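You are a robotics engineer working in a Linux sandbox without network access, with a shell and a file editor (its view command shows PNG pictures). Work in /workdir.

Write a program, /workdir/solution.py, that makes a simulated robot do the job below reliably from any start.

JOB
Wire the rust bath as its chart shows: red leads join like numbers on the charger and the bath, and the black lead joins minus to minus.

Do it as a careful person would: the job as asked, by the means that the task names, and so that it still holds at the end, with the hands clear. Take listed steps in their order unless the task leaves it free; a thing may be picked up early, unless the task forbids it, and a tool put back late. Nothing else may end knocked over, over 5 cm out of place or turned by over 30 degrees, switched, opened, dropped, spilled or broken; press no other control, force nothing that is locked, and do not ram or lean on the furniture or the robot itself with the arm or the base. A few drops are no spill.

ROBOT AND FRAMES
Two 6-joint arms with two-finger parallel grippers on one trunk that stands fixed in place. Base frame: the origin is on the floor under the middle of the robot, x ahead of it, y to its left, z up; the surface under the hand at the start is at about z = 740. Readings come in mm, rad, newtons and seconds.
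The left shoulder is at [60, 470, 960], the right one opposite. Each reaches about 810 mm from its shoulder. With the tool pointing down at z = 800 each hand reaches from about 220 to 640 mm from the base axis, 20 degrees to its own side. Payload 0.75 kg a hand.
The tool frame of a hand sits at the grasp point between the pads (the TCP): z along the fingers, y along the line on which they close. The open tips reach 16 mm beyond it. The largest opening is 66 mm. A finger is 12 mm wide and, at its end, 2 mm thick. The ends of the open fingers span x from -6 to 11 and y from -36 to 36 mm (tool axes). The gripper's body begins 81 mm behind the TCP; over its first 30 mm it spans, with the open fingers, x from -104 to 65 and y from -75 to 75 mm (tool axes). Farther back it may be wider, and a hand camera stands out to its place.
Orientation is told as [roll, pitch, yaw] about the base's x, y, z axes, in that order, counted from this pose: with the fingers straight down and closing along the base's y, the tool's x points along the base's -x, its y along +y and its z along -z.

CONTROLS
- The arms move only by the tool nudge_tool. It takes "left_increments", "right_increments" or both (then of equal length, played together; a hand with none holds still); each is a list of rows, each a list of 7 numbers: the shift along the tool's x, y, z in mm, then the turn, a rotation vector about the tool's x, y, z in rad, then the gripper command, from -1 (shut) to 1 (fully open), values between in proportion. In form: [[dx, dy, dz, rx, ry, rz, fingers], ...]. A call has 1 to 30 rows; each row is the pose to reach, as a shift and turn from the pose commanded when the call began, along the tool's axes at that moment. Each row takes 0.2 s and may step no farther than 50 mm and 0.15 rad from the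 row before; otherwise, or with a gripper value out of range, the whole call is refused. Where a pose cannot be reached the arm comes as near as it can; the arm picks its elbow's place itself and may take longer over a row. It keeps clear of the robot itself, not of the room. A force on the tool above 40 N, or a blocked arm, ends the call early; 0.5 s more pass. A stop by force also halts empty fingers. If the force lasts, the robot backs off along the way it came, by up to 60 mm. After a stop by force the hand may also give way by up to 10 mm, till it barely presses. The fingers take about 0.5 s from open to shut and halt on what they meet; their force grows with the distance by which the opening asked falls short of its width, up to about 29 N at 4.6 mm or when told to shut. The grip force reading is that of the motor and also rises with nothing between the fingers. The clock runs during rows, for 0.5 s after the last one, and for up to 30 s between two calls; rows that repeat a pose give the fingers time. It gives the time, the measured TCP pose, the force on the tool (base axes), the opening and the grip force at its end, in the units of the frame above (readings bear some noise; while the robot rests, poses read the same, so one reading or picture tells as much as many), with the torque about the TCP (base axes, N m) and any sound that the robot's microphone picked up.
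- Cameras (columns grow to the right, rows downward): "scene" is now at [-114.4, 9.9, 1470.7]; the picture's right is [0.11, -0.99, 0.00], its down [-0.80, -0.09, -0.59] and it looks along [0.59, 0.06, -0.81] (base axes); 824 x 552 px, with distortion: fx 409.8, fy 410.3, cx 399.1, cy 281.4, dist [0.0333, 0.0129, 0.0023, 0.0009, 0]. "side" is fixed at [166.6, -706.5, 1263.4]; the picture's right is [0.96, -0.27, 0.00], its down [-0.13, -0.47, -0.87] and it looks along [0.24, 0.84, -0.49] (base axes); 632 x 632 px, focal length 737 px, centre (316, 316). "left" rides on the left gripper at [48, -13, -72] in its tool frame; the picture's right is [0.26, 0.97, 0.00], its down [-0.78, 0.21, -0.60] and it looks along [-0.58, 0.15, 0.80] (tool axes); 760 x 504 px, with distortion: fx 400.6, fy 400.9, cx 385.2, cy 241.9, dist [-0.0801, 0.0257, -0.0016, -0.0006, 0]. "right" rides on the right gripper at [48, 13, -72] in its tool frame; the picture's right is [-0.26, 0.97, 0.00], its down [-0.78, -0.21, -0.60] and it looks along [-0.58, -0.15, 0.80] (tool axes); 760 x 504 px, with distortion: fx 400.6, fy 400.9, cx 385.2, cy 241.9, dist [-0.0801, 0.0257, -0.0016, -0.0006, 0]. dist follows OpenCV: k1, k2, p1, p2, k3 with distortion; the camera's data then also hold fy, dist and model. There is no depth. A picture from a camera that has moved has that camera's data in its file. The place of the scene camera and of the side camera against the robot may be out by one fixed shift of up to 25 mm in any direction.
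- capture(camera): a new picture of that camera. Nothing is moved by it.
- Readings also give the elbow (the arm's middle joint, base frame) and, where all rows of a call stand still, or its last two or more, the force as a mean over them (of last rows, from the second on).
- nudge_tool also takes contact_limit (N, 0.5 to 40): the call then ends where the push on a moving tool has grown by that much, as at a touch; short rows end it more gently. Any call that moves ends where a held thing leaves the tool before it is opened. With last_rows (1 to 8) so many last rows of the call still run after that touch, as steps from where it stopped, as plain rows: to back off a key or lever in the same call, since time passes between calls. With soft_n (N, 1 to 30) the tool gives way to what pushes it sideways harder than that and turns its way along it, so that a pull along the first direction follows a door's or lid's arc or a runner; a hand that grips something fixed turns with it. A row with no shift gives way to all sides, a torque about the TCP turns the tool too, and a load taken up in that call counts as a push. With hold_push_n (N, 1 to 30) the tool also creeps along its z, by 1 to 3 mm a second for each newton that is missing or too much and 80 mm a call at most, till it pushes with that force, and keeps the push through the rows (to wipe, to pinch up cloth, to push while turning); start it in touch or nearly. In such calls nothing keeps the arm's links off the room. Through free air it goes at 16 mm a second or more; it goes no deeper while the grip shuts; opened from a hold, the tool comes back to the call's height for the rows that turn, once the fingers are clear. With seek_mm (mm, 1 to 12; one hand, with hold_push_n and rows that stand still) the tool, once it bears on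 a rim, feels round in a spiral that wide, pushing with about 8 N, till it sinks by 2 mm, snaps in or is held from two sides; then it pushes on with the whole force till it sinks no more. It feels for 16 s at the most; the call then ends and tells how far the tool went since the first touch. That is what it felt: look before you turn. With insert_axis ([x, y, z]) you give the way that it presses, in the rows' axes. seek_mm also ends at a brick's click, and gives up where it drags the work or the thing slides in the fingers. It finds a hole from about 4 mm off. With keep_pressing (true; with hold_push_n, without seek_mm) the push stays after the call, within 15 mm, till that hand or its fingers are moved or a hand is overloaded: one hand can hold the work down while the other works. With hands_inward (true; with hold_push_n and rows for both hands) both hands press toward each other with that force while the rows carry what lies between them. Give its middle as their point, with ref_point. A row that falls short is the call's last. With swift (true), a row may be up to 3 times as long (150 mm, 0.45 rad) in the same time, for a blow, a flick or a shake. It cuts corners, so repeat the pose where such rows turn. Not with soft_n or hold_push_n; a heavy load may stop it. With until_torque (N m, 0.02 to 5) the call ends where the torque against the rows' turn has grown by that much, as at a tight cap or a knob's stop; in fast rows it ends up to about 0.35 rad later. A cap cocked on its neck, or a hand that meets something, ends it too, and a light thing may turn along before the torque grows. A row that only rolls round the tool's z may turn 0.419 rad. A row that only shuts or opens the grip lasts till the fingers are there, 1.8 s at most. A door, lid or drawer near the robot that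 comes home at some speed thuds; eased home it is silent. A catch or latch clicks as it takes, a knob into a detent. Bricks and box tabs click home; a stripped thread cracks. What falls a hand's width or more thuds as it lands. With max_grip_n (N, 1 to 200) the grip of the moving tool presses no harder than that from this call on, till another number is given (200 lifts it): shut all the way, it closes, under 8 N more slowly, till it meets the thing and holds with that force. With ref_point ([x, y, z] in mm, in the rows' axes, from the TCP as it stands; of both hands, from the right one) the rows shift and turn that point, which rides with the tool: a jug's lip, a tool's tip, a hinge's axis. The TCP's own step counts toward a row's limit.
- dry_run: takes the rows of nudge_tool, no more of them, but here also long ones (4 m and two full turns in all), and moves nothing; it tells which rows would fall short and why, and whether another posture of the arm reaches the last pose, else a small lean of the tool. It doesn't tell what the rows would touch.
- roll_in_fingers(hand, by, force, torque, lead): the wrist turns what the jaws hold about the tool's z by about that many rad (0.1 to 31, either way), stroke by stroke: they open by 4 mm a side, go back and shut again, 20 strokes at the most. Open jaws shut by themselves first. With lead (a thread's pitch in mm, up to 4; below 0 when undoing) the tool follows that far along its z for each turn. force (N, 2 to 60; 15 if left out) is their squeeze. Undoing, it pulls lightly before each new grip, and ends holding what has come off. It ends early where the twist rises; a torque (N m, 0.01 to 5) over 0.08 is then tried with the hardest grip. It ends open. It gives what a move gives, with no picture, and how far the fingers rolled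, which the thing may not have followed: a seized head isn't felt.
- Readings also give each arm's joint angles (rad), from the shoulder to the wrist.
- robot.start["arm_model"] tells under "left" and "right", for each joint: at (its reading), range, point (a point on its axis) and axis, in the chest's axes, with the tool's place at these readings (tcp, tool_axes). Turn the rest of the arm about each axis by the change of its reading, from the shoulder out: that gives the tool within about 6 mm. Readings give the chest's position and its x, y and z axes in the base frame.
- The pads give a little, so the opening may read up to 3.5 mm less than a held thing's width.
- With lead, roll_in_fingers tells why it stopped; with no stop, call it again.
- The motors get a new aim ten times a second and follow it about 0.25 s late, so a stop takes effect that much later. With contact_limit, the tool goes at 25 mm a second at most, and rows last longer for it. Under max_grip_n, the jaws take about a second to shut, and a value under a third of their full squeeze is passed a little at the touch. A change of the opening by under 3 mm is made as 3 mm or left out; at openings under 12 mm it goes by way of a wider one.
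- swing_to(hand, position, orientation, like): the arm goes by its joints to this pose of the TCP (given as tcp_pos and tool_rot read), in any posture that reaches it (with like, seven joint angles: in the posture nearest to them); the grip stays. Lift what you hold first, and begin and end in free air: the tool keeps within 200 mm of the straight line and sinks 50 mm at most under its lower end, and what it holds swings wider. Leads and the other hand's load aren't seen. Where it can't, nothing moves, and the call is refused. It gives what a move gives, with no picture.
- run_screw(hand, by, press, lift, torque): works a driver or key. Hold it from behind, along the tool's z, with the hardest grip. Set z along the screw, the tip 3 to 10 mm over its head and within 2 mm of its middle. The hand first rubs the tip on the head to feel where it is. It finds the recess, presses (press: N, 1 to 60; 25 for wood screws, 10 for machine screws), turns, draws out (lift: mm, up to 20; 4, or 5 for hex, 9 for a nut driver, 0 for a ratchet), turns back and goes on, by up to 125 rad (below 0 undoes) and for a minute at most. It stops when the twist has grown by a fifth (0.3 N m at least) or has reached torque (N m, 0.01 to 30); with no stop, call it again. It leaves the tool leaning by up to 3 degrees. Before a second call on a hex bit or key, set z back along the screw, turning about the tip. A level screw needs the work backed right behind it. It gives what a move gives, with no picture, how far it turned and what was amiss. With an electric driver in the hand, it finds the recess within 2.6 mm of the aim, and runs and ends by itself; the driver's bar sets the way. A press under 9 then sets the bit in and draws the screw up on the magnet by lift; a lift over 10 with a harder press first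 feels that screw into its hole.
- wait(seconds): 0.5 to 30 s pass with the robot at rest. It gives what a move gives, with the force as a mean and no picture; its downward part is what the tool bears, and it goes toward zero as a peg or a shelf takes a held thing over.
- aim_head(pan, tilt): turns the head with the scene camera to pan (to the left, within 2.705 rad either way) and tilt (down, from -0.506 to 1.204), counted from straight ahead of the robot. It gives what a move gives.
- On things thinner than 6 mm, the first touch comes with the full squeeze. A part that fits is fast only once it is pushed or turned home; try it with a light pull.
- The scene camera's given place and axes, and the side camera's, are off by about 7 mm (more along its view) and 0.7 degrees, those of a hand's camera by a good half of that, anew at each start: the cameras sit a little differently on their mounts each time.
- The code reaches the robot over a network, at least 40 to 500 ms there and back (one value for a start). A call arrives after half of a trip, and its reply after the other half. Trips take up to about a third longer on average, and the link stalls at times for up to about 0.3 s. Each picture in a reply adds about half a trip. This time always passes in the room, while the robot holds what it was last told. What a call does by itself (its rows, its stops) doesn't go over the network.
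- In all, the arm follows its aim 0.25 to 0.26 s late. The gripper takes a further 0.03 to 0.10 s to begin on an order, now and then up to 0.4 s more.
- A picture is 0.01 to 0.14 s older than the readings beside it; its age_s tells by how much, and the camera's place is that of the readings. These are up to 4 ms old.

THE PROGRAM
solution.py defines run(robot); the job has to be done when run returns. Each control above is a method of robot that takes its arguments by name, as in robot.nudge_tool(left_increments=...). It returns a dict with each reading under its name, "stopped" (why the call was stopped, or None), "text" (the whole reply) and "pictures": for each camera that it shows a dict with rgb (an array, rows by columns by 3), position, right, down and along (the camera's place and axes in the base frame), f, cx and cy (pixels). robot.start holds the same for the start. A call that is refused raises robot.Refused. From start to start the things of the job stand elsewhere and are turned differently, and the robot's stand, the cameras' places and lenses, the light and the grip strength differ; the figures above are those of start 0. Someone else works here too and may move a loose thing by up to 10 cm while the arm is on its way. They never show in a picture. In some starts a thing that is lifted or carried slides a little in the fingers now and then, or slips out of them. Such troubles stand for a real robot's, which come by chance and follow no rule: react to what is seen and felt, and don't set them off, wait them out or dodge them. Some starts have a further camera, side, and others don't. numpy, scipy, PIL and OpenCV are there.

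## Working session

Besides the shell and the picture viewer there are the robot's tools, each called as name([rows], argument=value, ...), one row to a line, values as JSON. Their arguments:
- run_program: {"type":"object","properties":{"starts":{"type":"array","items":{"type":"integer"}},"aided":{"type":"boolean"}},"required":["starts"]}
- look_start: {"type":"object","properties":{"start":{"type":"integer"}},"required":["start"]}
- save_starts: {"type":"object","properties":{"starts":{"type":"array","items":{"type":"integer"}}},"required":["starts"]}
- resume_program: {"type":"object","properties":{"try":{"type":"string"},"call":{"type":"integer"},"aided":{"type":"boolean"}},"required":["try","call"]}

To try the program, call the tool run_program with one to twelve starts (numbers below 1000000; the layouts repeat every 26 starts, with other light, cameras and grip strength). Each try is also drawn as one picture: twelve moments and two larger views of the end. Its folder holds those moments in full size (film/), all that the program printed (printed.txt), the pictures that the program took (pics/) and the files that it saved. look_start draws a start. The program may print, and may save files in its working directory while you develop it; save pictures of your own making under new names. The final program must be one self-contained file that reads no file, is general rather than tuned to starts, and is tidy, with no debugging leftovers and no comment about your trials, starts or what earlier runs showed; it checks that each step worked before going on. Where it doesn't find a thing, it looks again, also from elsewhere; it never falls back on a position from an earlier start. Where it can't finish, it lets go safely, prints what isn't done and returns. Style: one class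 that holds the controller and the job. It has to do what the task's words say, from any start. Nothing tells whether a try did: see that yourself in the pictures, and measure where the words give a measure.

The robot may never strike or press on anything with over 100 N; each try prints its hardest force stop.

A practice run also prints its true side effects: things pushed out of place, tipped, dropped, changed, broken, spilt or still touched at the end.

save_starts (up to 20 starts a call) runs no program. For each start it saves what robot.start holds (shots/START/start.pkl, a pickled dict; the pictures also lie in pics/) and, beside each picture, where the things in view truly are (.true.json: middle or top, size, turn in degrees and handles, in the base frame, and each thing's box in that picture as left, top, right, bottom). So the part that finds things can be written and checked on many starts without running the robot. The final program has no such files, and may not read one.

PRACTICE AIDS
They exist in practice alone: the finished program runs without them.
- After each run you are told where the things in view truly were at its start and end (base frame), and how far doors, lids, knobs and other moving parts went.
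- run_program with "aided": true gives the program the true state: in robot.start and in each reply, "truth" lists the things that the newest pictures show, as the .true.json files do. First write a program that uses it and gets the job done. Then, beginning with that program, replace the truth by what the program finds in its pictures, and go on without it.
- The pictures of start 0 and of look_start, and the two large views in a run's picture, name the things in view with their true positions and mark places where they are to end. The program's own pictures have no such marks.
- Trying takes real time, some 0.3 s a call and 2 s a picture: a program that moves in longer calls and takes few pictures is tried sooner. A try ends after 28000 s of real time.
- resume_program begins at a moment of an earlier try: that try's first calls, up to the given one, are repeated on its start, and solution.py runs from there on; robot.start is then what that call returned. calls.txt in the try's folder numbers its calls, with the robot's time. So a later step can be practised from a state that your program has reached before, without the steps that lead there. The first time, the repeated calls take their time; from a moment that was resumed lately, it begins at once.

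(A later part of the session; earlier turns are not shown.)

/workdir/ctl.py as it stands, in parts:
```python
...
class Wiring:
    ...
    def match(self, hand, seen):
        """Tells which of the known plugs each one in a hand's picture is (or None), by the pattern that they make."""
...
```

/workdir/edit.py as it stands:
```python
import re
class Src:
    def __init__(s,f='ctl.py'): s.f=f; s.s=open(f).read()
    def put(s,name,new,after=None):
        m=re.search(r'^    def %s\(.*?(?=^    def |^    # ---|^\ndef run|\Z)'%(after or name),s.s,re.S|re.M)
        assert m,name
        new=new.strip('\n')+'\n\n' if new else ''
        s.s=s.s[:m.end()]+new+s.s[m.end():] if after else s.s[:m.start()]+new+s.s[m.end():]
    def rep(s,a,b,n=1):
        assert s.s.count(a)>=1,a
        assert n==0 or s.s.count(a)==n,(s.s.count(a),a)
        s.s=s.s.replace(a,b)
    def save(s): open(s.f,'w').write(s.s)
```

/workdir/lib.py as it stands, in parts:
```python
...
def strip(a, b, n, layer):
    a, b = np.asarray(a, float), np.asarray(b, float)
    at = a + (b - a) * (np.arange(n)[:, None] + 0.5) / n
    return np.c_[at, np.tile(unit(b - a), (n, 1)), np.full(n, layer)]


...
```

run_program(starts=[0,6,20,3,1,7], aided=true)

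```text
start 0: the program ran to its end; ended at 978 s after 454 calls; force stops 0; side effects: none; picture: runs/023_start0/film.png
truly, at the start (base frame, mm): red lead middle [229.0, 30.0, 743.0]; red banana plug middle [233.0, 299.0, 747.0], turned 178.0 degrees; red banana plug middle [225.0, -239.0, 747.0], turned 177.0 degrees; red lead middle [272.0, 58.0, 743.0]; red banana plug middle [269.0, 327.0, 747.0], turned 179.0 degrees; red banana plug middle [276.0, -211.0, 747.0], turned 179.0 degrees; red lead middle [352.0, 27.0, 743.0]; red banana plug middle [352.0, 296.0, 747.0], turned -180.0 degrees; red banana plug middle [352.0, -242.0, 747.0], turned 180.0 degrees; red lead middle [417.0, 65.0, 743.0]; red banana plug middle [427.0, 333.0, 747.0], turned 176.0 degrees; red banana plug middle [406.0, -204.0, 747.0], turned 176.0 degrees; black lead middle [319.0, 6.0, 743.0]; black banana plug middle [316.0, 275.0, 747.0], turned 179.0 degrees; black banana plug middle [322.0, -263.0, 747.0], turned 179.0 degrees; grey rust bath middle [516.0, -92.0, 793.0], turned -90.0 degrees
truly, at the end (base frame, mm): red lead middle [228.0, 30.0, 743.0]; red banana plug middle [233.0, 299.0, 747.0], turned 179.0 degrees; red banana plug middle [225.0, -239.0, 747.0], turned 179.0 degrees; red lead middle [272.0, 58.0, 743.0]; red banana plug middle [269.0, 327.0, 747.0], turned -179.0 degrees; red banana plug middle [276.0, -211.0, 747.0], turned -179.0 degrees; red lead middle [352.0, 27.0, 743.0]; red banana plug middle [352.0, 296.0, 747.0], turned -180.0 degrees; red banana plug middle [352.0, -242.0, 747.0], turned -180.0 degrees; red lead middle [479.0, 69.0, 808.0]; red banana plug middle [433.0, 269.0, 748.0], turned 174.0 degrees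; red banana plug middle [456.0, -31.0, 857.0], turned -151.0 degrees; black lead middle [445.0, -3.0, 783.0]; black banana plug middle [493.0, 92.0, 832.0], turned -60.0 degrees; black banana plug middle [341.0, -175.0, 748.0], turned -2.0 degrees; grooved sheave middle [515.0, -615.0, 748.0], turned -90.0 degrees
4: there is no way to move the plug to a better place
lead 4: there is no way to move the plug to a better place
lead 4: there is no way to move the plug to a better place
lead 4: there is no way to move the plug to a better place
lead 4: there is no way to move the plug to a better place
lead minus: the left hand does not see the charger
lead minus: the plug does not sit well in the fingers
the left arm was stopped: stopped in row 3 (left hand): the arm was blocked; the commanded pose is now the measured one
the left arm was stopped: stopped in row 3 (left hand): the arm was blocked; the commanded pose is now the measured one
lead minus: the plug is not where it was
lead minus: the plug is not where it was
lead minus: the plug is not where it was
lead minus: the plug is not where it was
lead minus: the plug is not where it was
lead minus: the plug is not where it was
lead minus: the plug is not where it was
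lead minus: the plug is not where it was
lead minus: the plug is not where it was
lead minus: the plug is not where it was
lead minus: the plug is not where it was
lead minus: the plug is not where it was
lead 3: there is no way to move the plug to a better place
lead 3: there is no way to move the plug to a better place
lead 3: there is no way to move the plug to a better place
lead 3: there is no way to move the plug to a better place
lead 3: there is no way to move the plug to a better place
lead 3: there is no way to move the plug to a better place
lead 3: there is no way to move the plug to a better place
lead 3: there is no way to move the plug to a better place
lead 3: there is no way to move the plug to a better place
lead 3: there is no way to move the plug to a better place
lead 3: there is no way to move the plug to a better place
lead 3: there is no way to move the plug to a better place
lead 3: there is no way to move the plug to a better place
lead 3: there is no way to move the plug to a better place
lead 1: the plug is not where it was
lead 1: the plug is not where it was
lead 1: the plug is not where it was
lead 1: the plug is not where it was
lead 1: the plug is not where it was
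lead 1: the plug is not where it was
lead 1: the plug is not where it was
lead 1: the plug is not where it was
lead 1: the plug is not where it was
lead 1: the plug is not where it was
lead 1: the plug is not where it was
lead 1: the plug is not where it was
lead 1: the plug is not where it was
lead 1: the plug is not where it was
not wired: 2, 4, minus, 3, 1

start 6: the program ran to its end; ended at 1793 s after 1089 calls; force stops 1, the hardest at 40 N; side effects: none; picture: runs/023_start6/film.png
truly, at the start (base frame, mm): red lead middle [238.0, -7.0, 743.0]; red banana plug middle [240.0, 262.0, 747.0], turned 178.0 degrees; red banana plug middle [236.0, -276.0, 747.0], turned 178.0 degrees; red lead middle [280.0, -34.0, 743.0]; red banana plug middle [274.0, 235.0, 747.0], turned 180.0 degrees; red banana plug middle [286.0, -303.0, 747.0], turned 179.0 degrees; red lead middle [352.0, -23.0, 743.0]; red banana plug middle [352.0, 246.0, 747.0], turned -180.0 degrees; red banana plug middle [352.0, -292.0, 747.0], turned 180.0 degrees; red lead middle [422.0, -28.0, 743.0]; red banana plug middle [431.0, 241.0, 747.0], turned 177.0 degrees; red banana plug middle [413.0, -297.0, 747.0], turned 176.0 degrees; black lead middle [319.0, -20.0, 743.0]; black banana plug middle [319.0, 249.0, 747.0], turned -180.0 degrees; black banana plug middle [319.0, -289.0, 747.0], turned 180.0 degrees; blue charger middle [533.0, 120.0, 780.0], turned -90.0 degrees
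truly, at the end (base frame, mm): red lead middle [238.0, -7.0, 743.0]; red banana plug middle [240.0, 262.0, 747.0], turned 178.0 degrees; red banana plug middle [236.0, -276.0, 747.0], turned 178.0 degrees; red lead middle [280.0, -34.0, 743.0]; red banana plug middle [274.0, 235.0, 747.0], turned 180.0 degrees; red banana plug middle [286.0, -303.0, 747.0], turned 179.0 degrees; red lead middle [352.0, -22.0, 743.0]; red banana plug middle [351.0, 249.0, 748.0], turned 180.0 degrees; red banana plug middle [352.0, -292.0, 747.0], turned 180.0 degrees; red lead middle [538.0, 98.0, 860.0]; red banana plug middle [533.0, 166.0, 838.0], turned 45.0 degrees; red banana plug middle [486.0, -50.0, 857.0], turned -148.0 degrees; black lead middle [447.0, -49.0, 824.0]; black banana plug middle [494.0, 58.0, 832.0], turned -29.0 degrees; black banana plug middle [336.0, -231.0, 748.0], turned -16.0 degrees; grooved sheave middle [515.0, -665.0, 748.0], turned -90.0 degrees
ace
lead 4: the plug is not where it was
lead 4: there is no way to move the plug to a better place
lead 4: the plug is not where it was
lead 4: the plug is not where it was
lead 4: the plug is not where it was
lead 4: the plug is not where it was
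lead 4: the plug is not where it was
lead minus: the plug is no longer under the hand
lead minus: the plug is no longer under the hand
lead minus: the plug is no longer under the hand
lead minus: the plug is no longer under the hand
lead minus: the plug is no longer under the hand
lead minus: the left hand does not see the charger
the left arm was stopped: stopped in row 3 (left hand): the force on the tool passed its limit at 40 N (the readings are from after the stop); the commanded pose is now the measured one
the left arm was stopped: stopped in row 3 (left hand): the arm was blocked; the commanded pose is now the measured one
lead minus: the plug is not where it was
lead minus: the plug is not where it was
lead minus: the plug is not where it was
lead minus: the plug is not where it was
lead minus: the plug is not where it was
lead minus: the plug is not where it was
lead minus: the plug is not where it was
lead minus: the plug is not where it was
lead 3: the plug is not where it was
lead 3: the plug is not where it was
lead 3: there is no way to move the plug to a better place
lead 3: the plug is not where it was
lead 3: a plug is nowhere to be seen
lead 3: the plug is not where it was
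lead 3: the plug is not where it was
lead 3: a plug is nowhere to be seen
lead 3: there is no way to move the plug to a better place
lead 3: there is no way to move the plug to a better place
lead 3: the plug is not where it was
lead 3: the plug is not where it was
lead 3: the plug is not where it was
lead 3: the plug is not where it was
lead 1: the plug is not where it was
lead 1: the plug is not where it was
lead 1: the plug is not where it was
lead 1: the plug is not where it was
lead 1: there is no way to move the plug to a better place
lead 1: the plug is not where it was
lead 1: the plug is not where it was
lead 1: there is no way to move the plug to a better place
lead 1: there is no way to move the plug to a better place
lead 1: there is no way to move the plug to a better place
lead 1: the plug is not where it was
lead 1: there is no way to move the plug to a better place
lead 1: there is no way to move the plug to a better place
lead 1: there is no way to move the plug to a better place
not wired: 2, 4, minus, 3, 1

start 20: the program ran to its end; ended at 2334 s after 1233 calls; force stops 5, the hardest at 45 N; side effects: none; picture: runs/023_start20/film.png
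truly, at the start (base frame, mm): red lead middle [275.0, 155.0, 743.0]; red banana plug middle [269.0, 424.0, 747.0], turned 180.0 degrees; red banana plug middle [281.0, -114.0, 747.0], turned 179.0 degrees; red lead middle [326.0, 141.0, 743.0]; red banana plug middle [323.0, 410.0, 747.0], turned 179.0 degrees; red banana plug middle [329.0, -128.0, 747.0], turned 179.0 degrees; red lead middle [462.0, 123.0, 743.0]; red banana plug middle [472.0, 397.0, 747.0], turned 167.0 degrees; red banana plug middle [494.0, -141.0, 747.0], turned 180.0 degrees; red lead middle [420.0, 124.0, 743.0]; red banana plug middle [416.0, 393.0, 747.0], turned -180.0 degrees; red banana plug middle [425.0, -145.0, 747.0], turned 179.0 degrees; black lead middle [363.0, 105.0, 743.0]; black banana plug middle [365.0, 374.0, 747.0], turned 178.0 degrees; black banana plug middle [362.0, -164.0, 747.0], turned 178.0 degrees; grey rust bath middle [551.0, 28.0, 793.0], turned -93.0 degrees
truly, at the end (base frame, mm): red lead middle [275.0, 155.0, 743.0]; red banana plug middle [269.0, 424.0, 747.0], turned 180.0 degrees; red banana plug middle [281.0, -114.0, 747.0], turned 179.0 degrees; red lead middle [326.0, 141.0, 743.0]; red banana plug middle [323.0, 410.0, 747.0], turned -179.0 degrees; red banana plug middle [329.0, -128.0, 747.0], turned -179.0 degrees; red lead middle [436.0, 181.0, 793.0]; red banana plug middle [406.0, 343.0, 748.0], turned 92.0 degrees; red banana plug middle [483.0, 138.0, 857.0], turned 168.0 degrees; red lead middle [451.0, 226.0, 788.0]; red banana plug middle [537.0, 233.0, 833.0], turned 141.0 degrees; red banana plug middle [401.0, 20.0, 748.0], turned -172.0 degrees; black lead middle [506.0, 194.0, 848.0]; black banana plug middle [427.0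, 283.0, 748.0], turned -18.0 degrees; black banana plug middle [479.0, 51.0, 857.0], turned 162.0 degrees; blue charger middle [558.0, 269.0, 780.0], turned -95.0 degrees
ere it was
lead 4: the plug is not where it was
lead 4: the plug is not where it was
lead 4: the plug is not where it was
lead 4: the plug is not where it was
lead 4: the plug is not where it was
lead 4: the plug is not where it was
lead minus: the plug does not sit well in the fingers
the left arm was stopped: stopped in row 3 (left hand): the arm was blocked; the commanded pose is now the measured one
the left arm was stopped: stopped in row 3 (left hand): the arm was blocked; the commanded pose is now the measured one
lead minus: the left arm was stopped: stopped in row 6 (left hand): the force on the tool passed its limit at 45 N (the readings are from after the stop); the commanded pose is now the measured one
lead minus: the plug does not sit well in the fingers
the left arm was stopped: stopped in row 3 (left hand): the arm was blocked; the commanded pose is now the measured one
lead minus: the plug is no longer under the hand
lead minus: the plug is no longer under the hand
lead minus: the plug is no longer under the hand
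lead minus: the plug does not sit well in the fingers
the left arm fell short
the left arm fell short
lead minus: the plug is not where it was
lead minus: the plug is not where it was
lead minus: the plug is not where it was
lead minus: the plug is not where it was
lead minus: the plug is not where it was
lead minus: the plug is not where it was
lead minus: the plug is not where it was
lead 3: the plug is not where it was
lead 3: the plug is not where it was
lead 3: the plug is not where it was
lead 3: the plug is not where it was
lead 3: the plug is not where it was
lead 3: the plug is not where it was
lead 3: the plug is not where it was
lead 3: the plug is not where it was
lead 3: the plug is not where it was
lead 3: the plug is not where it was
lead 3: the plug is not where it was
lead 3: the plug is not where it was
lead 3: the plug is not where it was
lead 3: the plug is not where it was
lead 1: the plug is not where it was
lead 1: the plug is not where it was
lead 1: the plug is not where it was
lead 1: the plug is not where it was
lead 1: the plug is not where it was
lead 1: the plug is not where it was
lead 1: the plug is not where it was
lead 1: the plug is not where it was
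lead 1: the plug is not where it was
lead 1: the plug is not where it was
lead 1: the plug is not where it was
lead 1: the plug is not where it was
lead 1: the plug is not where it was
lead 1: the plug is not where it was
not wired: 2, 4, minus, 3, 1

start 3: the program ran to its end; ended at 2244 s after 1245 calls; force stops 0; side effects: none; picture: runs/023_start3/film.png
truly, at the start (base frame, mm): red lead middle [286.0, 76.0, 743.0]; red banana plug middle [300.0, 344.0, 747.0], turned 176.0 degrees; red banana plug middle [272.0, -193.0, 747.0], turned 175.0 degrees; red lead middle [336.0, 75.0, 743.0]; red banana plug middle [336.0, 344.0, 747.0], turned -180.0 degrees; red banana plug middle [336.0, -194.0, 747.0], turned 180.0 degrees; red lead middle [402.0, 77.0, 743.0]; red banana plug middle [402.0, 346.0, 747.0], turned -180.0 degrees; red banana plug middle [402.0, -192.0, 747.0], turned 180.0 degrees; red lead middle [435.0, 85.0, 743.0]; red banana plug middle [435.0, 354.0, 747.0], turned -180.0 degrees; red banana plug middle [435.0, -184.0, 747.0], turned 180.0 degrees; black lead middle [369.0, 80.0, 743.0]; black banana plug middle [369.0, 349.0, 747.0], turned -180.0 degrees; black banana plug middle [369.0, -189.0, 747.0], turned 180.0 degrees; grey rust bath middle [545.0, -32.0, 793.0], turned -90.0 degrees
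truly, at the end (base frame, mm): red lead middle [286.0, 76.0, 743.0]; red banana plug middle [300.0, 344.0, 747.0], turned 177.0 degrees; red banana plug middle [272.0, -193.0, 747.0], turned 177.0 degrees; red lead middle [338.0, 74.0, 743.0]; red banana plug middle [333.0, 345.0, 747.0], turned -177.0 degrees; red banana plug middle [336.0, -197.0, 747.0], turned 180.0 degrees; red lead middle [508.0, 152.0, 744.0]; red banana plug middle [404.0, 355.0, 747.0], turned 7.0 degrees; red banana plug middle [595.0, 111.0, 750.0], turned 100.0 degrees; red lead middle [553.0, 139.0, 850.0]; red banana plug middle [511.0, 180.0, 832.0], turned 82.0 degrees; red banana plug middle [455.0, 54.0, 860.0], turned 161.0 degrees; black lead middle [417.0, 104.0, 798.0]; black banana plug middle [385.0, 317.0, 748.0], turned -142.0 degrees; black banana plug middle [477.0, -30.0, 860.0], turned -141.0 degrees; blue charger middle [527.0, 218.0, 780.0], turned -90.0 degrees
e plug to a better place
lead 2: there is no way to move the plug to a better place
lead 2: there is no way to move the plug to a better place
lead 2: there is no way to move the plug to a better place
lead 2: there is no way to move the plug to a better place
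lead 4: the plug does not sit well in the fingers
lead 4: the left hand does not see the charger
lead 4: there is no way to move the plug to a better place
lead 4: the plug is not where it was
lead 4: there is no way to move the plug to a better place
lead 4: there is no way to move the plug to a better place
lead 4: there is no way to move the plug to a better place
lead 4: there is no way to move the plug to a better place
lead 4: there is no way to move the plug to a better place
lead 4: there is no way to move the plug to a better place
lead 4: the plug is not where it was
lead 4: there is no way to move the plug to a better place
lead 4: there is no way to move the plug to a better place
lead minus: the plug does not sit well in the fingers
the right arm was stopped: stopped in row 3 (right hand): the arm was blocked; the commanded pose is now the measured one
the right arm was stopped: stopped in row 3 (right hand): the arm was blocked; the commanded pose is now the measured one
lead minus: the plug is no longer under the hand
lead minus: the pin does not find the hole
lead minus: the plug is not where it was
lead minus: the plug is not where it was
lead 3: the plug is not where it was
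lead 3: the plug is not where it was
lead 3: the plug is not where it was
lead 3: the plug is not where it was
lead 3: the plug is not where it was
lead 3: the plug is not where it was
lead 3: the plug is not where it was
lead 3: the plug is not where it was
lead 3: the plug is not where it was
lead 3: the plug is not where it was
lead 3: the plug is not where it was
lead 3: the plug is not where it was
lead 3: the plug is not where it was
lead 3: the plug is not where it was
lead 1: the plug is not where it was
lead 1: the plug is not where it was
lead 1: the plug is not where it was
lead 1: the plug is not where it was
lead 1: the plug is not where it was
lead 1: the plug is not where it was
lead 1: the plug is not where it was
lead 1: the plug is not where it was
lead 1: the plug is not where it was
lead 1: the plug is not where it was
lead 1: the plug is not where it was
lead 1: the plug is not where it was
lead 1: the plug is not where it was
lead 1: the plug is not where it was
not wired: 2, 4, minus, 3, 1

start 1: the program ran to its end; ended at 2708 s after 1709 calls; force stops 3, the hardest at 45 N; side effects: none; picture: runs/023_start1/film.png
truly, at the start (base frame, mm): red lead middle [280.0, 95.0, 743.0]; red banana plug middle [287.0, 364.0, 747.0], turned 177.0 degrees; red banana plug middle [273.0, -174.0, 747.0], turned 177.0 degrees; red lead middle [335.0, 100.0, 743.0]; red banana plug middle [333.0, 369.0, 747.0], turned 179.0 degrees; red banana plug middle [337.0, -169.0, 747.0], turned 179.0 degrees; red lead middle [402.0, 127.0, 743.0]; red banana plug middle [402.0, 396.0, 747.0], turned -180.0 degrees; red banana plug middle [402.0, -142.0, 747.0], turned 180.0 degrees; red lead middle [442.0, 127.0, 743.0]; red banana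 plug middle [444.0, 396.0, 747.0], turned 178.0 degrees; red banana plug middle [441.0, -142.0, 747.0], turned 178.0 degrees; black lead middle [369.0, 130.0, 743.0]; black banana plug middle [369.0, 399.0, 747.0], turned -180.0 degrees; black banana plug middle [369.0, -139.0, 747.0], turned 180.0 degrees; grey rust bath middle [556.0, 21.0, 793.0], turned -92.0 degrees
truly, at the end (base frame, mm): red lead middle [282.0, 94.0, 743.0]; red banana plug middle [266.0, 361.0, 748.0], turned 16.0 degrees; red banana plug middle [273.0, -174.0, 747.0], turned 179.0 degrees; red lead middle [499.0, 202.0, 819.0]; red banana plug middle [530.0, 281.0, 831.0], turned -25.0 degrees; red banana plug middle [484.0, 88.0, 821.0], turned -85.0 degrees; red lead middle [492.0, 212.0, 820.0]; red banana plug middle [530.0, 243.0, 832.0], turned 8.0 degrees; red banana plug middle [515.0, 138.0, 857.0], turned 169.0 degrees; red lead middle [382.0, 91.0, 755.0]; red banana plug middle [473.0, 316.0, 747.0], turned 175.0 degrees; red banana plug middle [330.0, -127.0, 748.0], turned -63.0 degrees; black lead middle [480.0, 146.0, 830.0]; black banana plug middle [531.0, 205.0, 831.0], turned -43.0 degrees; black banana plug middle [515.0, 51.0, 857.0], turned 135.0 degrees; blue charger middle [547.0, 282.0, 780.0], turned -89.0 degrees
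 not where it was
lead 4: the plug is not where it was
lead 4: the plug is not where it was
lead 4: the plug is not where it was
lead 4: the plug is not where it was
lead 4: the plug is not where it was
lead 4: the plug is not where it was
lead 4: the plug is not where it was
lead 4: the plug is not where it was
lead 4: the plug is not where it was
lead 4: the plug is not where it was
lead 4: the plug is not where it was
lead 4: the plug is not where it was
lead minus: the plug does not sit well in the fingers
lead minus: the plug does not sit well in the fingers
the left arm was stopped: stopped in row 3 (left hand): the arm was blocked; the commanded pose is now the measured one
the left arm was stopped: stopped in row 3 (left hand): the arm was blocked; the commanded pose is now the measured one
lead minus: a plug is nowhere to be seen
lead minus: a plug is nowhere to be seen
lead minus: a plug is nowhere to be seen
lead minus: a plug is nowhere to be seen
lead minus: a plug is nowhere to be seen
lead minus: a plug is nowhere to be seen
lead minus: a plug is nowhere to be seen
lead minus: a plug is nowhere to be seen
lead minus: a plug is nowhere to be seen
lead minus: a plug is nowhere to be seen
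lead minus: a plug is nowhere to be seen
lead 3: the plug does not sit well in the fingers
lead 3: the plug is not where it was
lead 3: the plug is not where it was
lead 3: the plug is not where it was
lead 3: a plug is nowhere to be seen
lead 3: the plug is not where it was
lead 3: the plug is not where it was
lead 3: the plug is not where it was
lead 3: a plug is nowhere to be seen
lead 3: a plug is nowhere to be seen
lead 3: the plug is not where it was
lead 3: the plug is not where it was
lead 3: the plug is not where it was
lead 1: the plug is not where it was
lead 1: there is no way to move the plug to a better place
lead 1: there is no way to move the plug to a better place
lead 1: there is no way to move the plug to a better place
lead 1: there is no way to move the plug to a better place
lead 1: there is no way to move the plug to a better place
lead 1: there is no way to move the plug to a better place
lead 1: there is no way to move the plug to a better place
lead 1: the plug is not where it was
lead 1: the plug is not where it was
lead 1: there is no way to move the plug to a better place
lead 1: the plug is not where it was
lead 1: the plug is not where it was
lead 1: there is no way to move the plug to a better place
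not wired: 2, 4, minus, 3, 1

start 7: the program ran to its end; ended at 1450 s after 782 calls; force stops 2, the hardest at 45 N; side effects: rb lead0 a on the floor; rb lead1 a on the floor; rb lead4 a on the floor; rb lead4 b on the floor; rb lead0 b is still touched; picture: runs/023_start7/film.png
truly, at the start (base frame, mm): red lead middle [302.0, 92.0, 743.0]; red banana plug middle [298.0, 361.0, 747.0], turned 180.0 degrees; red banana plug middle [306.0, -177.0, 747.0], turned 179.0 degrees; red lead middle [336.0, 75.0, 743.0]; red banana plug middle [336.0, 344.0, 747.0], turned -180.0 degrees; red banana plug middle [336.0, -194.0, 747.0], turned 180.0 degrees; red lead middle [402.0, 77.0, 743.0]; red banana plug middle [402.0, 346.0, 747.0], turned -180.0 degrees; red banana plug middle [402.0, -192.0, 747.0], turned 180.0 degrees; red lead middle [476.0, 120.0, 743.0]; red banana plug middle [493.0, 388.0, 748.0], turned 111.0 degrees; red banana plug middle [459.0, -148.0, 747.0], turned 175.0 degrees; black lead middle [368.0, 67.0, 743.0]; black banana plug middle [367.0, 336.0, 747.0], turned 179.0 degrees; black banana plug middle [369.0, -202.0, 747.0], turned 178.0 degrees; blue charger middle [547.0, 225.0, 780.0], turned -85.0 degrees
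truly, at the end (base frame, mm): red lead middle [162.0, -233.0, 51.0]; red banana plug middle [226.0, -453.0, 8.0], turned -4.0 degrees; red banana plug middle [89.0, -39.0, 148.0], turned 9.0 degrees; red lead middle [267.0, -224.0, 16.0]; red banana plug middle [199.0, -418.0, 8.0], turned 134.0 degrees; red banana plug middle [107.0, -136.0, 54.0], turned 180.0 degrees; red lead middle [478.0, 52.0, 819.0]; red banana plug middle [486.0, 164.0, 832.0], turned -8.0 degrees; red banana plug middle [412.0, -154.0, 748.0], turned -5.0 degrees; red lead middle [516.0, 361.0, 756.0]; red banana plug middle [504.0, 432.0, 549.0], turned 26.0 degrees; red banana plug middle [493.0, 202.0, 832.0], turned 10.0 degrees; black lead middle [211.0, -209.0, 42.0]; black banana plug middle [186.0, -387.0, 8.0], turned -35.0 degrees; black banana plug middle [90.0, -189.0, 27.0], turned -82.0 degrees; blue charger middle [517.0, 236.0, 780.0], turned -101.0 degrees
ad 4: the plug is not where it was
lead 4: the plug is not where it was
lead 4: the plug is not where it was
lead 4: the plug is not where it was
lead 4: the plug is not where it was
lead 4: the plug is not where it was
lead 4: the plug is not where it was
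lead 4: the plug is not where it was
lead minus: the fingers did not close on the plug
lead minus: the fingers did not close on the plug
lead minus: the plug is not where it was
lead minus: the left arm was stopped: stopped in row 2 (left hand): the force on the tool passed its limit at 41 N (the readings are from after the stop); the commanded pose is now the measured one
lead minus: the fingers did not close on the plug
lead minus: the fingers did not close on the plug
lead minus: the fingers did not close on the plug
lead minus: the fingers did not close on the plug
lead minus: the fingers did not close on the plug
lead minus: the plug does not sit well in the fingers
the left arm was stopped: stopped in row 3 (left hand): the arm was blocked (hand on something outside); the commanded pose is now the measured one
the left arm was stopped: stopped in row 3 (left hand): the arm was blocked; the commanded pose is now the measured one
lead minus: there is no way to move the plug to a better place
lead minus: there is no way to move the plug to a better place
lead minus: a plug is nowhere to be seen
lead minus: there is no way to move the plug to a better place
lead 3: the plug is not where it was
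lead 3: the plug is not where it was
lead 3: the plug is not where it was
lead 3: the plug is not where it was
lead 3: the plug is not where it was
lead 3: the plug is not where it was
lead 3: the plug is not where it was
lead 3: the plug is not where it was
lead 3: the plug is not where it was
lead 3: the plug is not where it was
lead 3: the plug is not where it was
lead 3: the plug is not where it was
lead 3: the plug is not where it was
lead 3: the plug is not where it was
lead 1: the plug is not where it was
lead 1: the plug is not where it was
lead 1: the plug is not where it was
lead 1: the plug is not where it was
lead 1: the plug is not where it was
lead 1: the plug is not where it was
lead 1: the plug is not where it was
lead 1: the plug is not where it was
lead 1: the plug is not where it was
lead 1: the plug is not where it was
lead 1: the plug is not where it was
lead 1: the plug is not where it was
lead 1: the plug is not where it was
lead 1: the plug is not where it was
not wired: 2, 4, minus, 3, 1
```

```bash
cd /workdir
cat > ev.py <<'EOF'
import sys,glob,re
n=int(sys.argv[2]) if len(sys.argv)>2 else 25; a=int(sys.argv[3]) if len(sys.argv)>3 else 0
for d in sorted(glob.glob('runs/'+sys.argv[1]+'*')):
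    print('==',d); out=[]; call=0; cur=''; last=''
    for l in open(d+'/log.txt'):
        m=re.match(r' *#(\d+)',l)
        if m: call=int(m.group(1))
        t=l.strip()
        if t.startswith('advance'):
            if cur: out.append(cur)
            cur='#%d %s:'%(call,t[8:]); last=''
        elif re.match(r'(take|insert|lay|search|regrip|put_back|sweep|drag|haul|unplug|clear)\b',t):
            w=t.split(); 
            cur+=' '+(('T' if t.endswith('True') else 'pick')+w[1][0]+re.sub(r'[. ]+',' ',t[t.index('plug')+4:t.index(']')+1]).replace(' ]',']').replace('[ ','[') if w[0]=='take' else 'I'+w[1][0]+w[2]+'#%d'%call if w[0]=='insert' else w[0])
        elif t.startswith('press'): cur+=' p'
        elif 'heard: snap' in t: cur+=' SNAP'
        elif t.startswith('gap'): last='gap'
        elif last=='gap' and t.startswith('#') and 'true' in t: cur+=' z'+t.split(']')[0].split(',')[-1].strip()[:3]
        elif last=='gap' and t.startswith('= '): cur+=' gap'+t[2:-1]; last=''
        elif t.startswith('!!') and t!=last: cur+=' !!#%d '%call+t[3:48]; last=t
        elif t.startswith('the plug is out'): cur+=' OUT:'+t[19:]
        elif t.startswith(('Traceback','not wired','all five')): cur+=' '+t
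    out.append(cur); print('\n'.join(out[a:a+n]))
EOF
python3 ev.py 023 7
```

```text
== runs/023_start0
#4 2: pickrR[396 -209] lay
#34 2: TrR[294 -186] Ib2#53 p SNAP z857 !!#89 the plug does not sit well in the fingers put_back !!#91 the right arm was stopped: stopped in row 3 ( put_back
#97 2: !!#97 there is no way to move the plug to a better 
#98 2: !!#98 there is no way to move the plug to a better 
#99 2: !!#99 there is no way to move the plug to a better 
#100 2: !!#100 there is no way to move the plug to a better 
#101 2: !!#101 there is no way to move the plug to a better 
== runs/023_start1
#4 2: pickrR[471 -144] lay !!#24 the plug slipped out of the fingers
#28 2: TlR[431 -144] !!#40 the fingers did not close on the plug
#43 2: TlR[431 -144] !!#57 the fingers did not close on the plug
#60 2: TlR[430 -144] Ib2#77 p SNAP z857 !!#110 the plug does not sit well in the fingers put_back !!#112 the left arm was stopped: stopped in row 3 (l put_back
#118 2: picklR[442 386] lay
#151 2: TlR[438 385] Ib2#168 p !!#196 the left arm was stopped: stopped in row 9 (l put_back lay
#220 2: TlR[361 -93] Ib2#235 !!#250 the left hand does not see the bath put_back lay
== runs/023_start20
#4 2: pickrR[514 -124] lay
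#41 2: TlR[413 -84] Ib2#59 p SNAP z857 !!#91 the left hand does not see the bath put_back !!#93 the left arm was stopped: stopped in row 3 (l put_back
#99 2: TlR[462 361] Ib2#116 p !!#151 the left arm was stopped: stopped in row 8 (l put_back lay
#177 2: TlR[430 407] Ib2#193 !!#203 the left hand does not see the bath put_back lay
#229 2: picklR[461 358] lay
#263 2: picklR[441 352] lay
#295 2: picklR[437 353] lay
== runs/023_start3
#4 2: pickrR[454 -185] lay
#36 2: pickrR[420 -192] lay
#69 2: TlR[332 -153] Ib2#89 p SNAP z857 !!#125 the plug does not sit well in the fingers put_back !!#127 the left arm was stopped: stopped in row 3 (l put_back
#133 2: picklR[474 354] lay
#167 2: picklR[476 367] lay
#202 2: TlR[456 358] Ib2#219 !!#229 the left hand does not see the bath put_back lay
#253 2: TlR[452 364] Ib2#273 !!#277 the left hand does not see the bath put_back lay
== runs/023_start6
#4 2: pickrR[443 -304] lay
#38 2: TrR[415 -276] Ib2#53 p SNAP z857 !!#87 the right hand does not see the bath put_back !!#89 the right arm was stopped: stopped in row 3 ( put_back
#95 2: picklR[469 197] lay
#129 2: TlR[421 191] Ic2#147 p p SNAP z831 !!#191 the plug does not sit well in the fingers put_back lay
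#214 2: TlR[413 195] Ic2#234 p SNAP z832 !!#270 the plug does not sit well in the fingers put_back lay
#292 2: TlR[405 203] Ic2#314 p p !!#366 the left hand does not see the charger put_back lay
#389 2: TlR[409 194] Ic2#410 p p p z835 !!#468 the plug does not sit well in the fingers put_back lay
== runs/023_start7
#4 2: picklR[500 374] lay
#34 2: !!#34 there is no way to move the plug to a better 
#35 2: !!#35 there is no way to move the plug to a better 
#36 2: !!#36 there is no way to move the plug to a better 
#37 2: !!#37 there is no way to move the plug to a better 
#38 2: !!#38 there is no way to move the plug to a better 
#39 2: !!#39 there is no way to move the plug to a better 
```

```bash
cd /workdir && cat > lg.sh <<'EOF'
#!/bin/bash
# lg.sh run from to [width]
awk -v a=$2 -v b=$3 '{ if (match($0,/^ *#[0-9]+/)) { s=substr($0,RSTART,RLENGTH); sub(/ *#/,"",s); n=s+0 } if (n>=a && n<=b) print }' /workdir/runs/$1*/log.txt | sed 's/^ *//; s/  */ /g; s/\[ /[/g; s/ \]/]/g' | cut -c1-${4:-170}
EOF
chmod +x lg.sh; ./lg.sh 023_start1 14 44 200; echo; ./lg.sh 023_start7 4 34 420 | grep -v "^#.*->"
```

```text
#14 t22 r 3 c[442.8 -141.8 769.7] -> [442.8 -142.7 769.6] F [-3. -3. 1.] w 31.0 
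#15 pic right true [441.0, -142.0, 747.0] tilt 90 yaw 178.0
plugs R[443 -141 746]100/88
lower right [442.7 -141. 753.4] R[91. 0. 0.] 6
#16 t23 r 2 c[442.7 -141. 763.4] -> [442.2 -140.9 763.6] F [-3. -3. 2.] w 31.0 
#17 t24 r 2 c[442.7 -141. 760.9] -> [442.7 -140.2 761.] F [-2. -2. 1.] w 31.0 
#18 t26 r 2 c[442.7 -141. 758.4] -> [443.6 -141.1 758.9] F [-2. -2. 0.] w 31.0 
#19 t27 r 2 c[442.7 -141. 755.9] -> [443.5 -141.1 756.1] F [-3. -4. 2.] w 31.0 
#20 t28 r 2 c[442.7 -141. 753.4] -> [443.6 -141. 756.] F [-2. -3. 11.] w 31.4 
= 2.60
#21 t29 r 3 -> [441.6 -140.5 756.1] F [-2. -2. 11.] w 13.4 
#22 t31 r 4 m[441.6 -140.5 846.1] -> [436.1 -145.1 818.7] F [0. -1. -2.] w 13.4 
#23 pic right true [435.0, -146.0, 811.0] tilt 91 yaw 38.0
held False 0.12 0.21 [0.4 -1.2 6.] slant 90.2
held True 0.79 0.76 [-0.5 -0.5 10.7] slant 90.5
mount [(array([0., 0., 0.]), 0.0), (array([0.8, 1.3, -2.2]), np.float64(0.94))] offset [array([-28.6, 3.3, -0.]), array([-28.6, 3.3, -0.])]
lay [340. -120. 747.5] [-0.1 -1. 0.] 12
#24 t33 r 4 m[311.4 -116.7 845.] -> [315.6 -114.7 849.8] F [1. 1. 0.] w 0.0 ['heard: thud', 'stopped in row 4 (right hand): the held thing left the tool; RB']
!! the plug slipped out of the fingers
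!! the plug slipped out of the fingers
!! the plug slipped out of the fingers
recover
#25 t34 r 3 m[311.4 -116.7 845.] -> [315.6 -114.7 849.7] F [1. 1. -0.] w 30.1 
survey
#26 t36 r 3 m[315.6 -114.7 950.] -> [315. -116.5 937.5] F [-1. -1. -2.] w 30.1 
#27 t39 r 13 m[300. -430. 1030.] -> [301.1 -428.6 1032.6] F [2. 1. 0.] w 65.9 
#28 pic scene 
dev charger [593. 277.3 820.] [0.1 0. -0.] d [-0.1 -0.1 -0.] score 0.80 [26, 26, 24, 25, 24]
dev bath [593.4 17.9 846.3] [0.1 -0.1 0.2] d [-0.5 -0.2 0.2] score 0.66 [25, 26, 19, 27, 27]
plugs R[299 -176 747]95/99 R[349 -126 747]88/100 R[365 -172 747]81/98 K[397 -141 748]77/96 R[431 -144 747]76/96 R[315 363 747]69/85 R[362 367 747]64/87 R[475 393 747]58/87 R[432 395 747]61/82 K[398 39
plugs 
= stands loose ['plugR[299. -176.]', 'plugR[365. -172.]', 'plugK[397. -141.]', 'plugR[349. -126.]', 'plugR[431. -144.]', 'plugR[315. 363.]', 'plugR[475. 393.]', 'plugR[362. 367.]', 'plugK[398. 399.]',
advance 2
next_step 2
= (plugR[431. -144.],bath)
take left plugR[431. -144.] True
#29 t44 l 16 m[386.7 -105. 904.6] -> [386.5 -100.8 900.3] F [-3. 5. 1.] w 65.9 
#30 t46 l 6 c[401.6 -131.1 844.6] -> [400.4 -128.4 842.1] F [-4. 7. 1.] w 65.9 
spot left plugR[431. -144.]
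#31 pic left true [402.0, -142.0, 747.0] tilt 90 yaw -180.0
plugs R[407 -139 746]100/100 R[278 -169 746]68/92 K[373 -136 744]42/79 R[341 -166 746]30/88
= ([406.9 -139.4 746.],[-0. -1. -0.])
#32 t49 l 5 c[406.1 -129.4 793.3] -> [406.6 -128. 793.6] F [-3. 4. 2.] w 28.2 
#33 pic left true [402.0, -142.0, 747.0] tilt 90 yaw -180.0
plugs R[406 -138 747]100/99
#34 t50 l 3 c[405.3 -128.1 771.5] -> [405.6 -127.8 772.5] F [-4. 6. 3.] w 28.2 
#35 pic left true [402.0, -142.0, 747.0] tilt 90 yaw -180.0
plugs R[406 -138 747]100/99
lower left [405.1 -127.6 754.6] R[89. -7. 39.] 6
#36 t52 l 2 c[405.1 -127.6 764.6] -> [406.8 -129.5 772.4] F [-2. 2. 9.] w 28.2 
#37 t53 l 2 c[405.1 -127.6 762.1] -> [407.2 -129.9 772.2] F [-4. 7. 13.] w 28.2 
#38 t54 l 2 c[405.1 -127.6 759.6] -> [409.6 -132.1 771.4] F [-7. 10. 18.] w 28.2 
= 16.78
#39 t55 l 3 -> [409.7 -132.2 771.3] F [-5. 8. 17.] w 0.0 
#40 t57 l 3 -> [410.1 -131.9 771.1] F [-1. 2. 0.] w 32.0 ["left hand out of reach, approached as far as the arm can: row 1 (row 1: the arm can't take that pose from this"]
!! the fingers did not close on the plug
!! the fingers did not close on the plug
recover
survey
#41 t59 l 6 m[395. -106. 950.] -> [383.3 -95.4 893.3] F [3. -3. -2.] w 32.0 
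#43 pic scene 
dev charger [593.1 277.3 820.] [0.1 0. -0.] d [0.1 -0. -0.] score 0.80 [26, 26, 24, 26, 24]
dev bath [594.9 16. 846.5] [0. -0.1 0.7] d [1.5 -2. 0.1] score 0.65 [25, 26, 21, 26, 27]
plugs R[299 -176 747]92/98 R[349 -126 747]84/99 R[365 -172 748]82/97 R[431 -144 748]79/97 K[396 -141 747]76/97 R[315 363 747]65/85 R[362 368 747]59/83 R[475 393 747]57/84 R[432 395 747]61/79 K[398 398
plugs 
= stands loose ['plugR[299. -176.]', 'plugR[365. -172.]', 'plugK[396. -141.]', 'plugR[349. -126.]', 'plugR[431. -144.]', 'plugR[315. 363.]', 'plugR[475. 393.]', 'plugR[362. 368.]', 'plugK[398. 398.]',
advance 2
next_step 2
= (plugR[431. -144.],bath)
take left plugR[431. -144.] True
#44 t67 l 16 m[389.9 -101.4 904.7] -> [385.5 -94.4 901.] F [-3. 4. 1.] w 65.9 

#4 pic scene 
dev charger [554.7 215.7 819.8] [-0.1 0.1 5.3] d [34.7 165.7 -0.2] score 0.77 [25, 25, 25, 25, 16]
dev bath [585.7 -31.3 846.3] [-0.1 -0.1 0.5] d [65.7 -81.3 0.3] score 0.87 [29, 30, 28, 30, 30]
plugs R[318 -182 747]98/99 R[348 -199 747]96/98 R[414 -196 747]91/98 K[381 -206 747]87/99 R[471 -153 747]90/96 R[345 329 747]87/94 R[411 331 747]77/90 R[307 346 747]78/87 K[376 322 747]66/88 R[500 374 747]60/80 K[596 -159 748]42/60
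plugs 
= stands loose ['plugR[318. -182.]', 'plugR[348. -199.]', 'plugR[414. -196.]', 'plugK[381. -206.]', 'plugR[471. -153.]', 'plugR[345. 329.]', 'plugR[411. 331.]', 'plugR[307. 346.]', 'plugK[376. 322.]', 'plugR[500. 374.]']
advance 2
next_step 2
= (plugR[500. 374.],charger)
shift plugR[500. 374.] left
take left plugR[500. 374.] False
spot left plugR[500. 374.]
#7 pic left true [493.0, 388.0, 748.0] tilt 91 yaw 111.0
plugs R[401 350 747]39/88 R[493 388 746]41/70 R[543 91 747]23/40
= ([493.4 388.3 746.3],[0.1 1. 0.])
#10 pic left true [493.0, 388.0, 748.0] tilt 91 yaw 111.0
plugs R[493 386 745]100/94
#13 pic left true [493.0, 388.0, 748.0] tilt 91 yaw 111.0
plugs R[493 385 746]100/87
lower left [493.4 385.4 753.2] R[-96. 0. 0.] 6
= 3.06
#21 pic left true [480.0, 384.0, 807.0] tilt 105 yaw 87.0
held False 0.00 0.00 [-1.3 4. 5.9] slant 89.8
held True 0.61 0.41 [-4. 0.3 11.5] slant 101.9
mount [(array([0.4, -0.4, 3.3]), np.float64(0.91)), (array([0., 0., 0.]), 0.0)] offset [array([-6.8, 11.6, -0.]), array([-6.8, 11.6, -0.])]
lay [415. 375. 747.5] [0.5 0.9 0.] 12
lower left [408.2 386.6 755.] R[-120. 0. 0.] 12
= 8.40
survey
#34 pic scene 
dev charger [554.9 215.9 819.6] [-0.1 0.1 0.1] d [0.2 0.2 -0.2] score 0.78 [26, 25, 25, 25, 16]
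dev bath [585.4 -31.3 846.5] [-0.1 -0.1 0.] d [-0.3 0. 0.3] score 0.87 [29, 30, 28, 30, 30]
plugs R[318 -182 747]98/99 R[475 -99 747]96/99 R[348 -199 747]96/98 K[381 -206 747]90/99 R[414 -196 747]92/98 R[345 329 747]88/94 R[394 329 747]81/96 R[307 346 747]82/89 K[376 323 748]62/77 R[415 389 747]50/66 K[595 -159 748]41/60 K[570 -550 748]29/44
plugs 
= stands loose ['plugR[318. -182.]', 'plugR[348. -199.]', 'plugR[414. -196.]', 'plugK[381. -206.]', 'plugR[475. -99.]', 'plugR[345. 329.]', 'plugR[394. 329.]', 'plugR[307. 346.]', 'plugK[376. 323.]', 'plugR[415. 389.]']
advance 2
next_step 2
= (plugR[475. -99.],bath)
shift plugR[475. -99.] left
!! there is no way to move the plug to a better place
!! there is no way to move the plug to a better place
recover
survey
```

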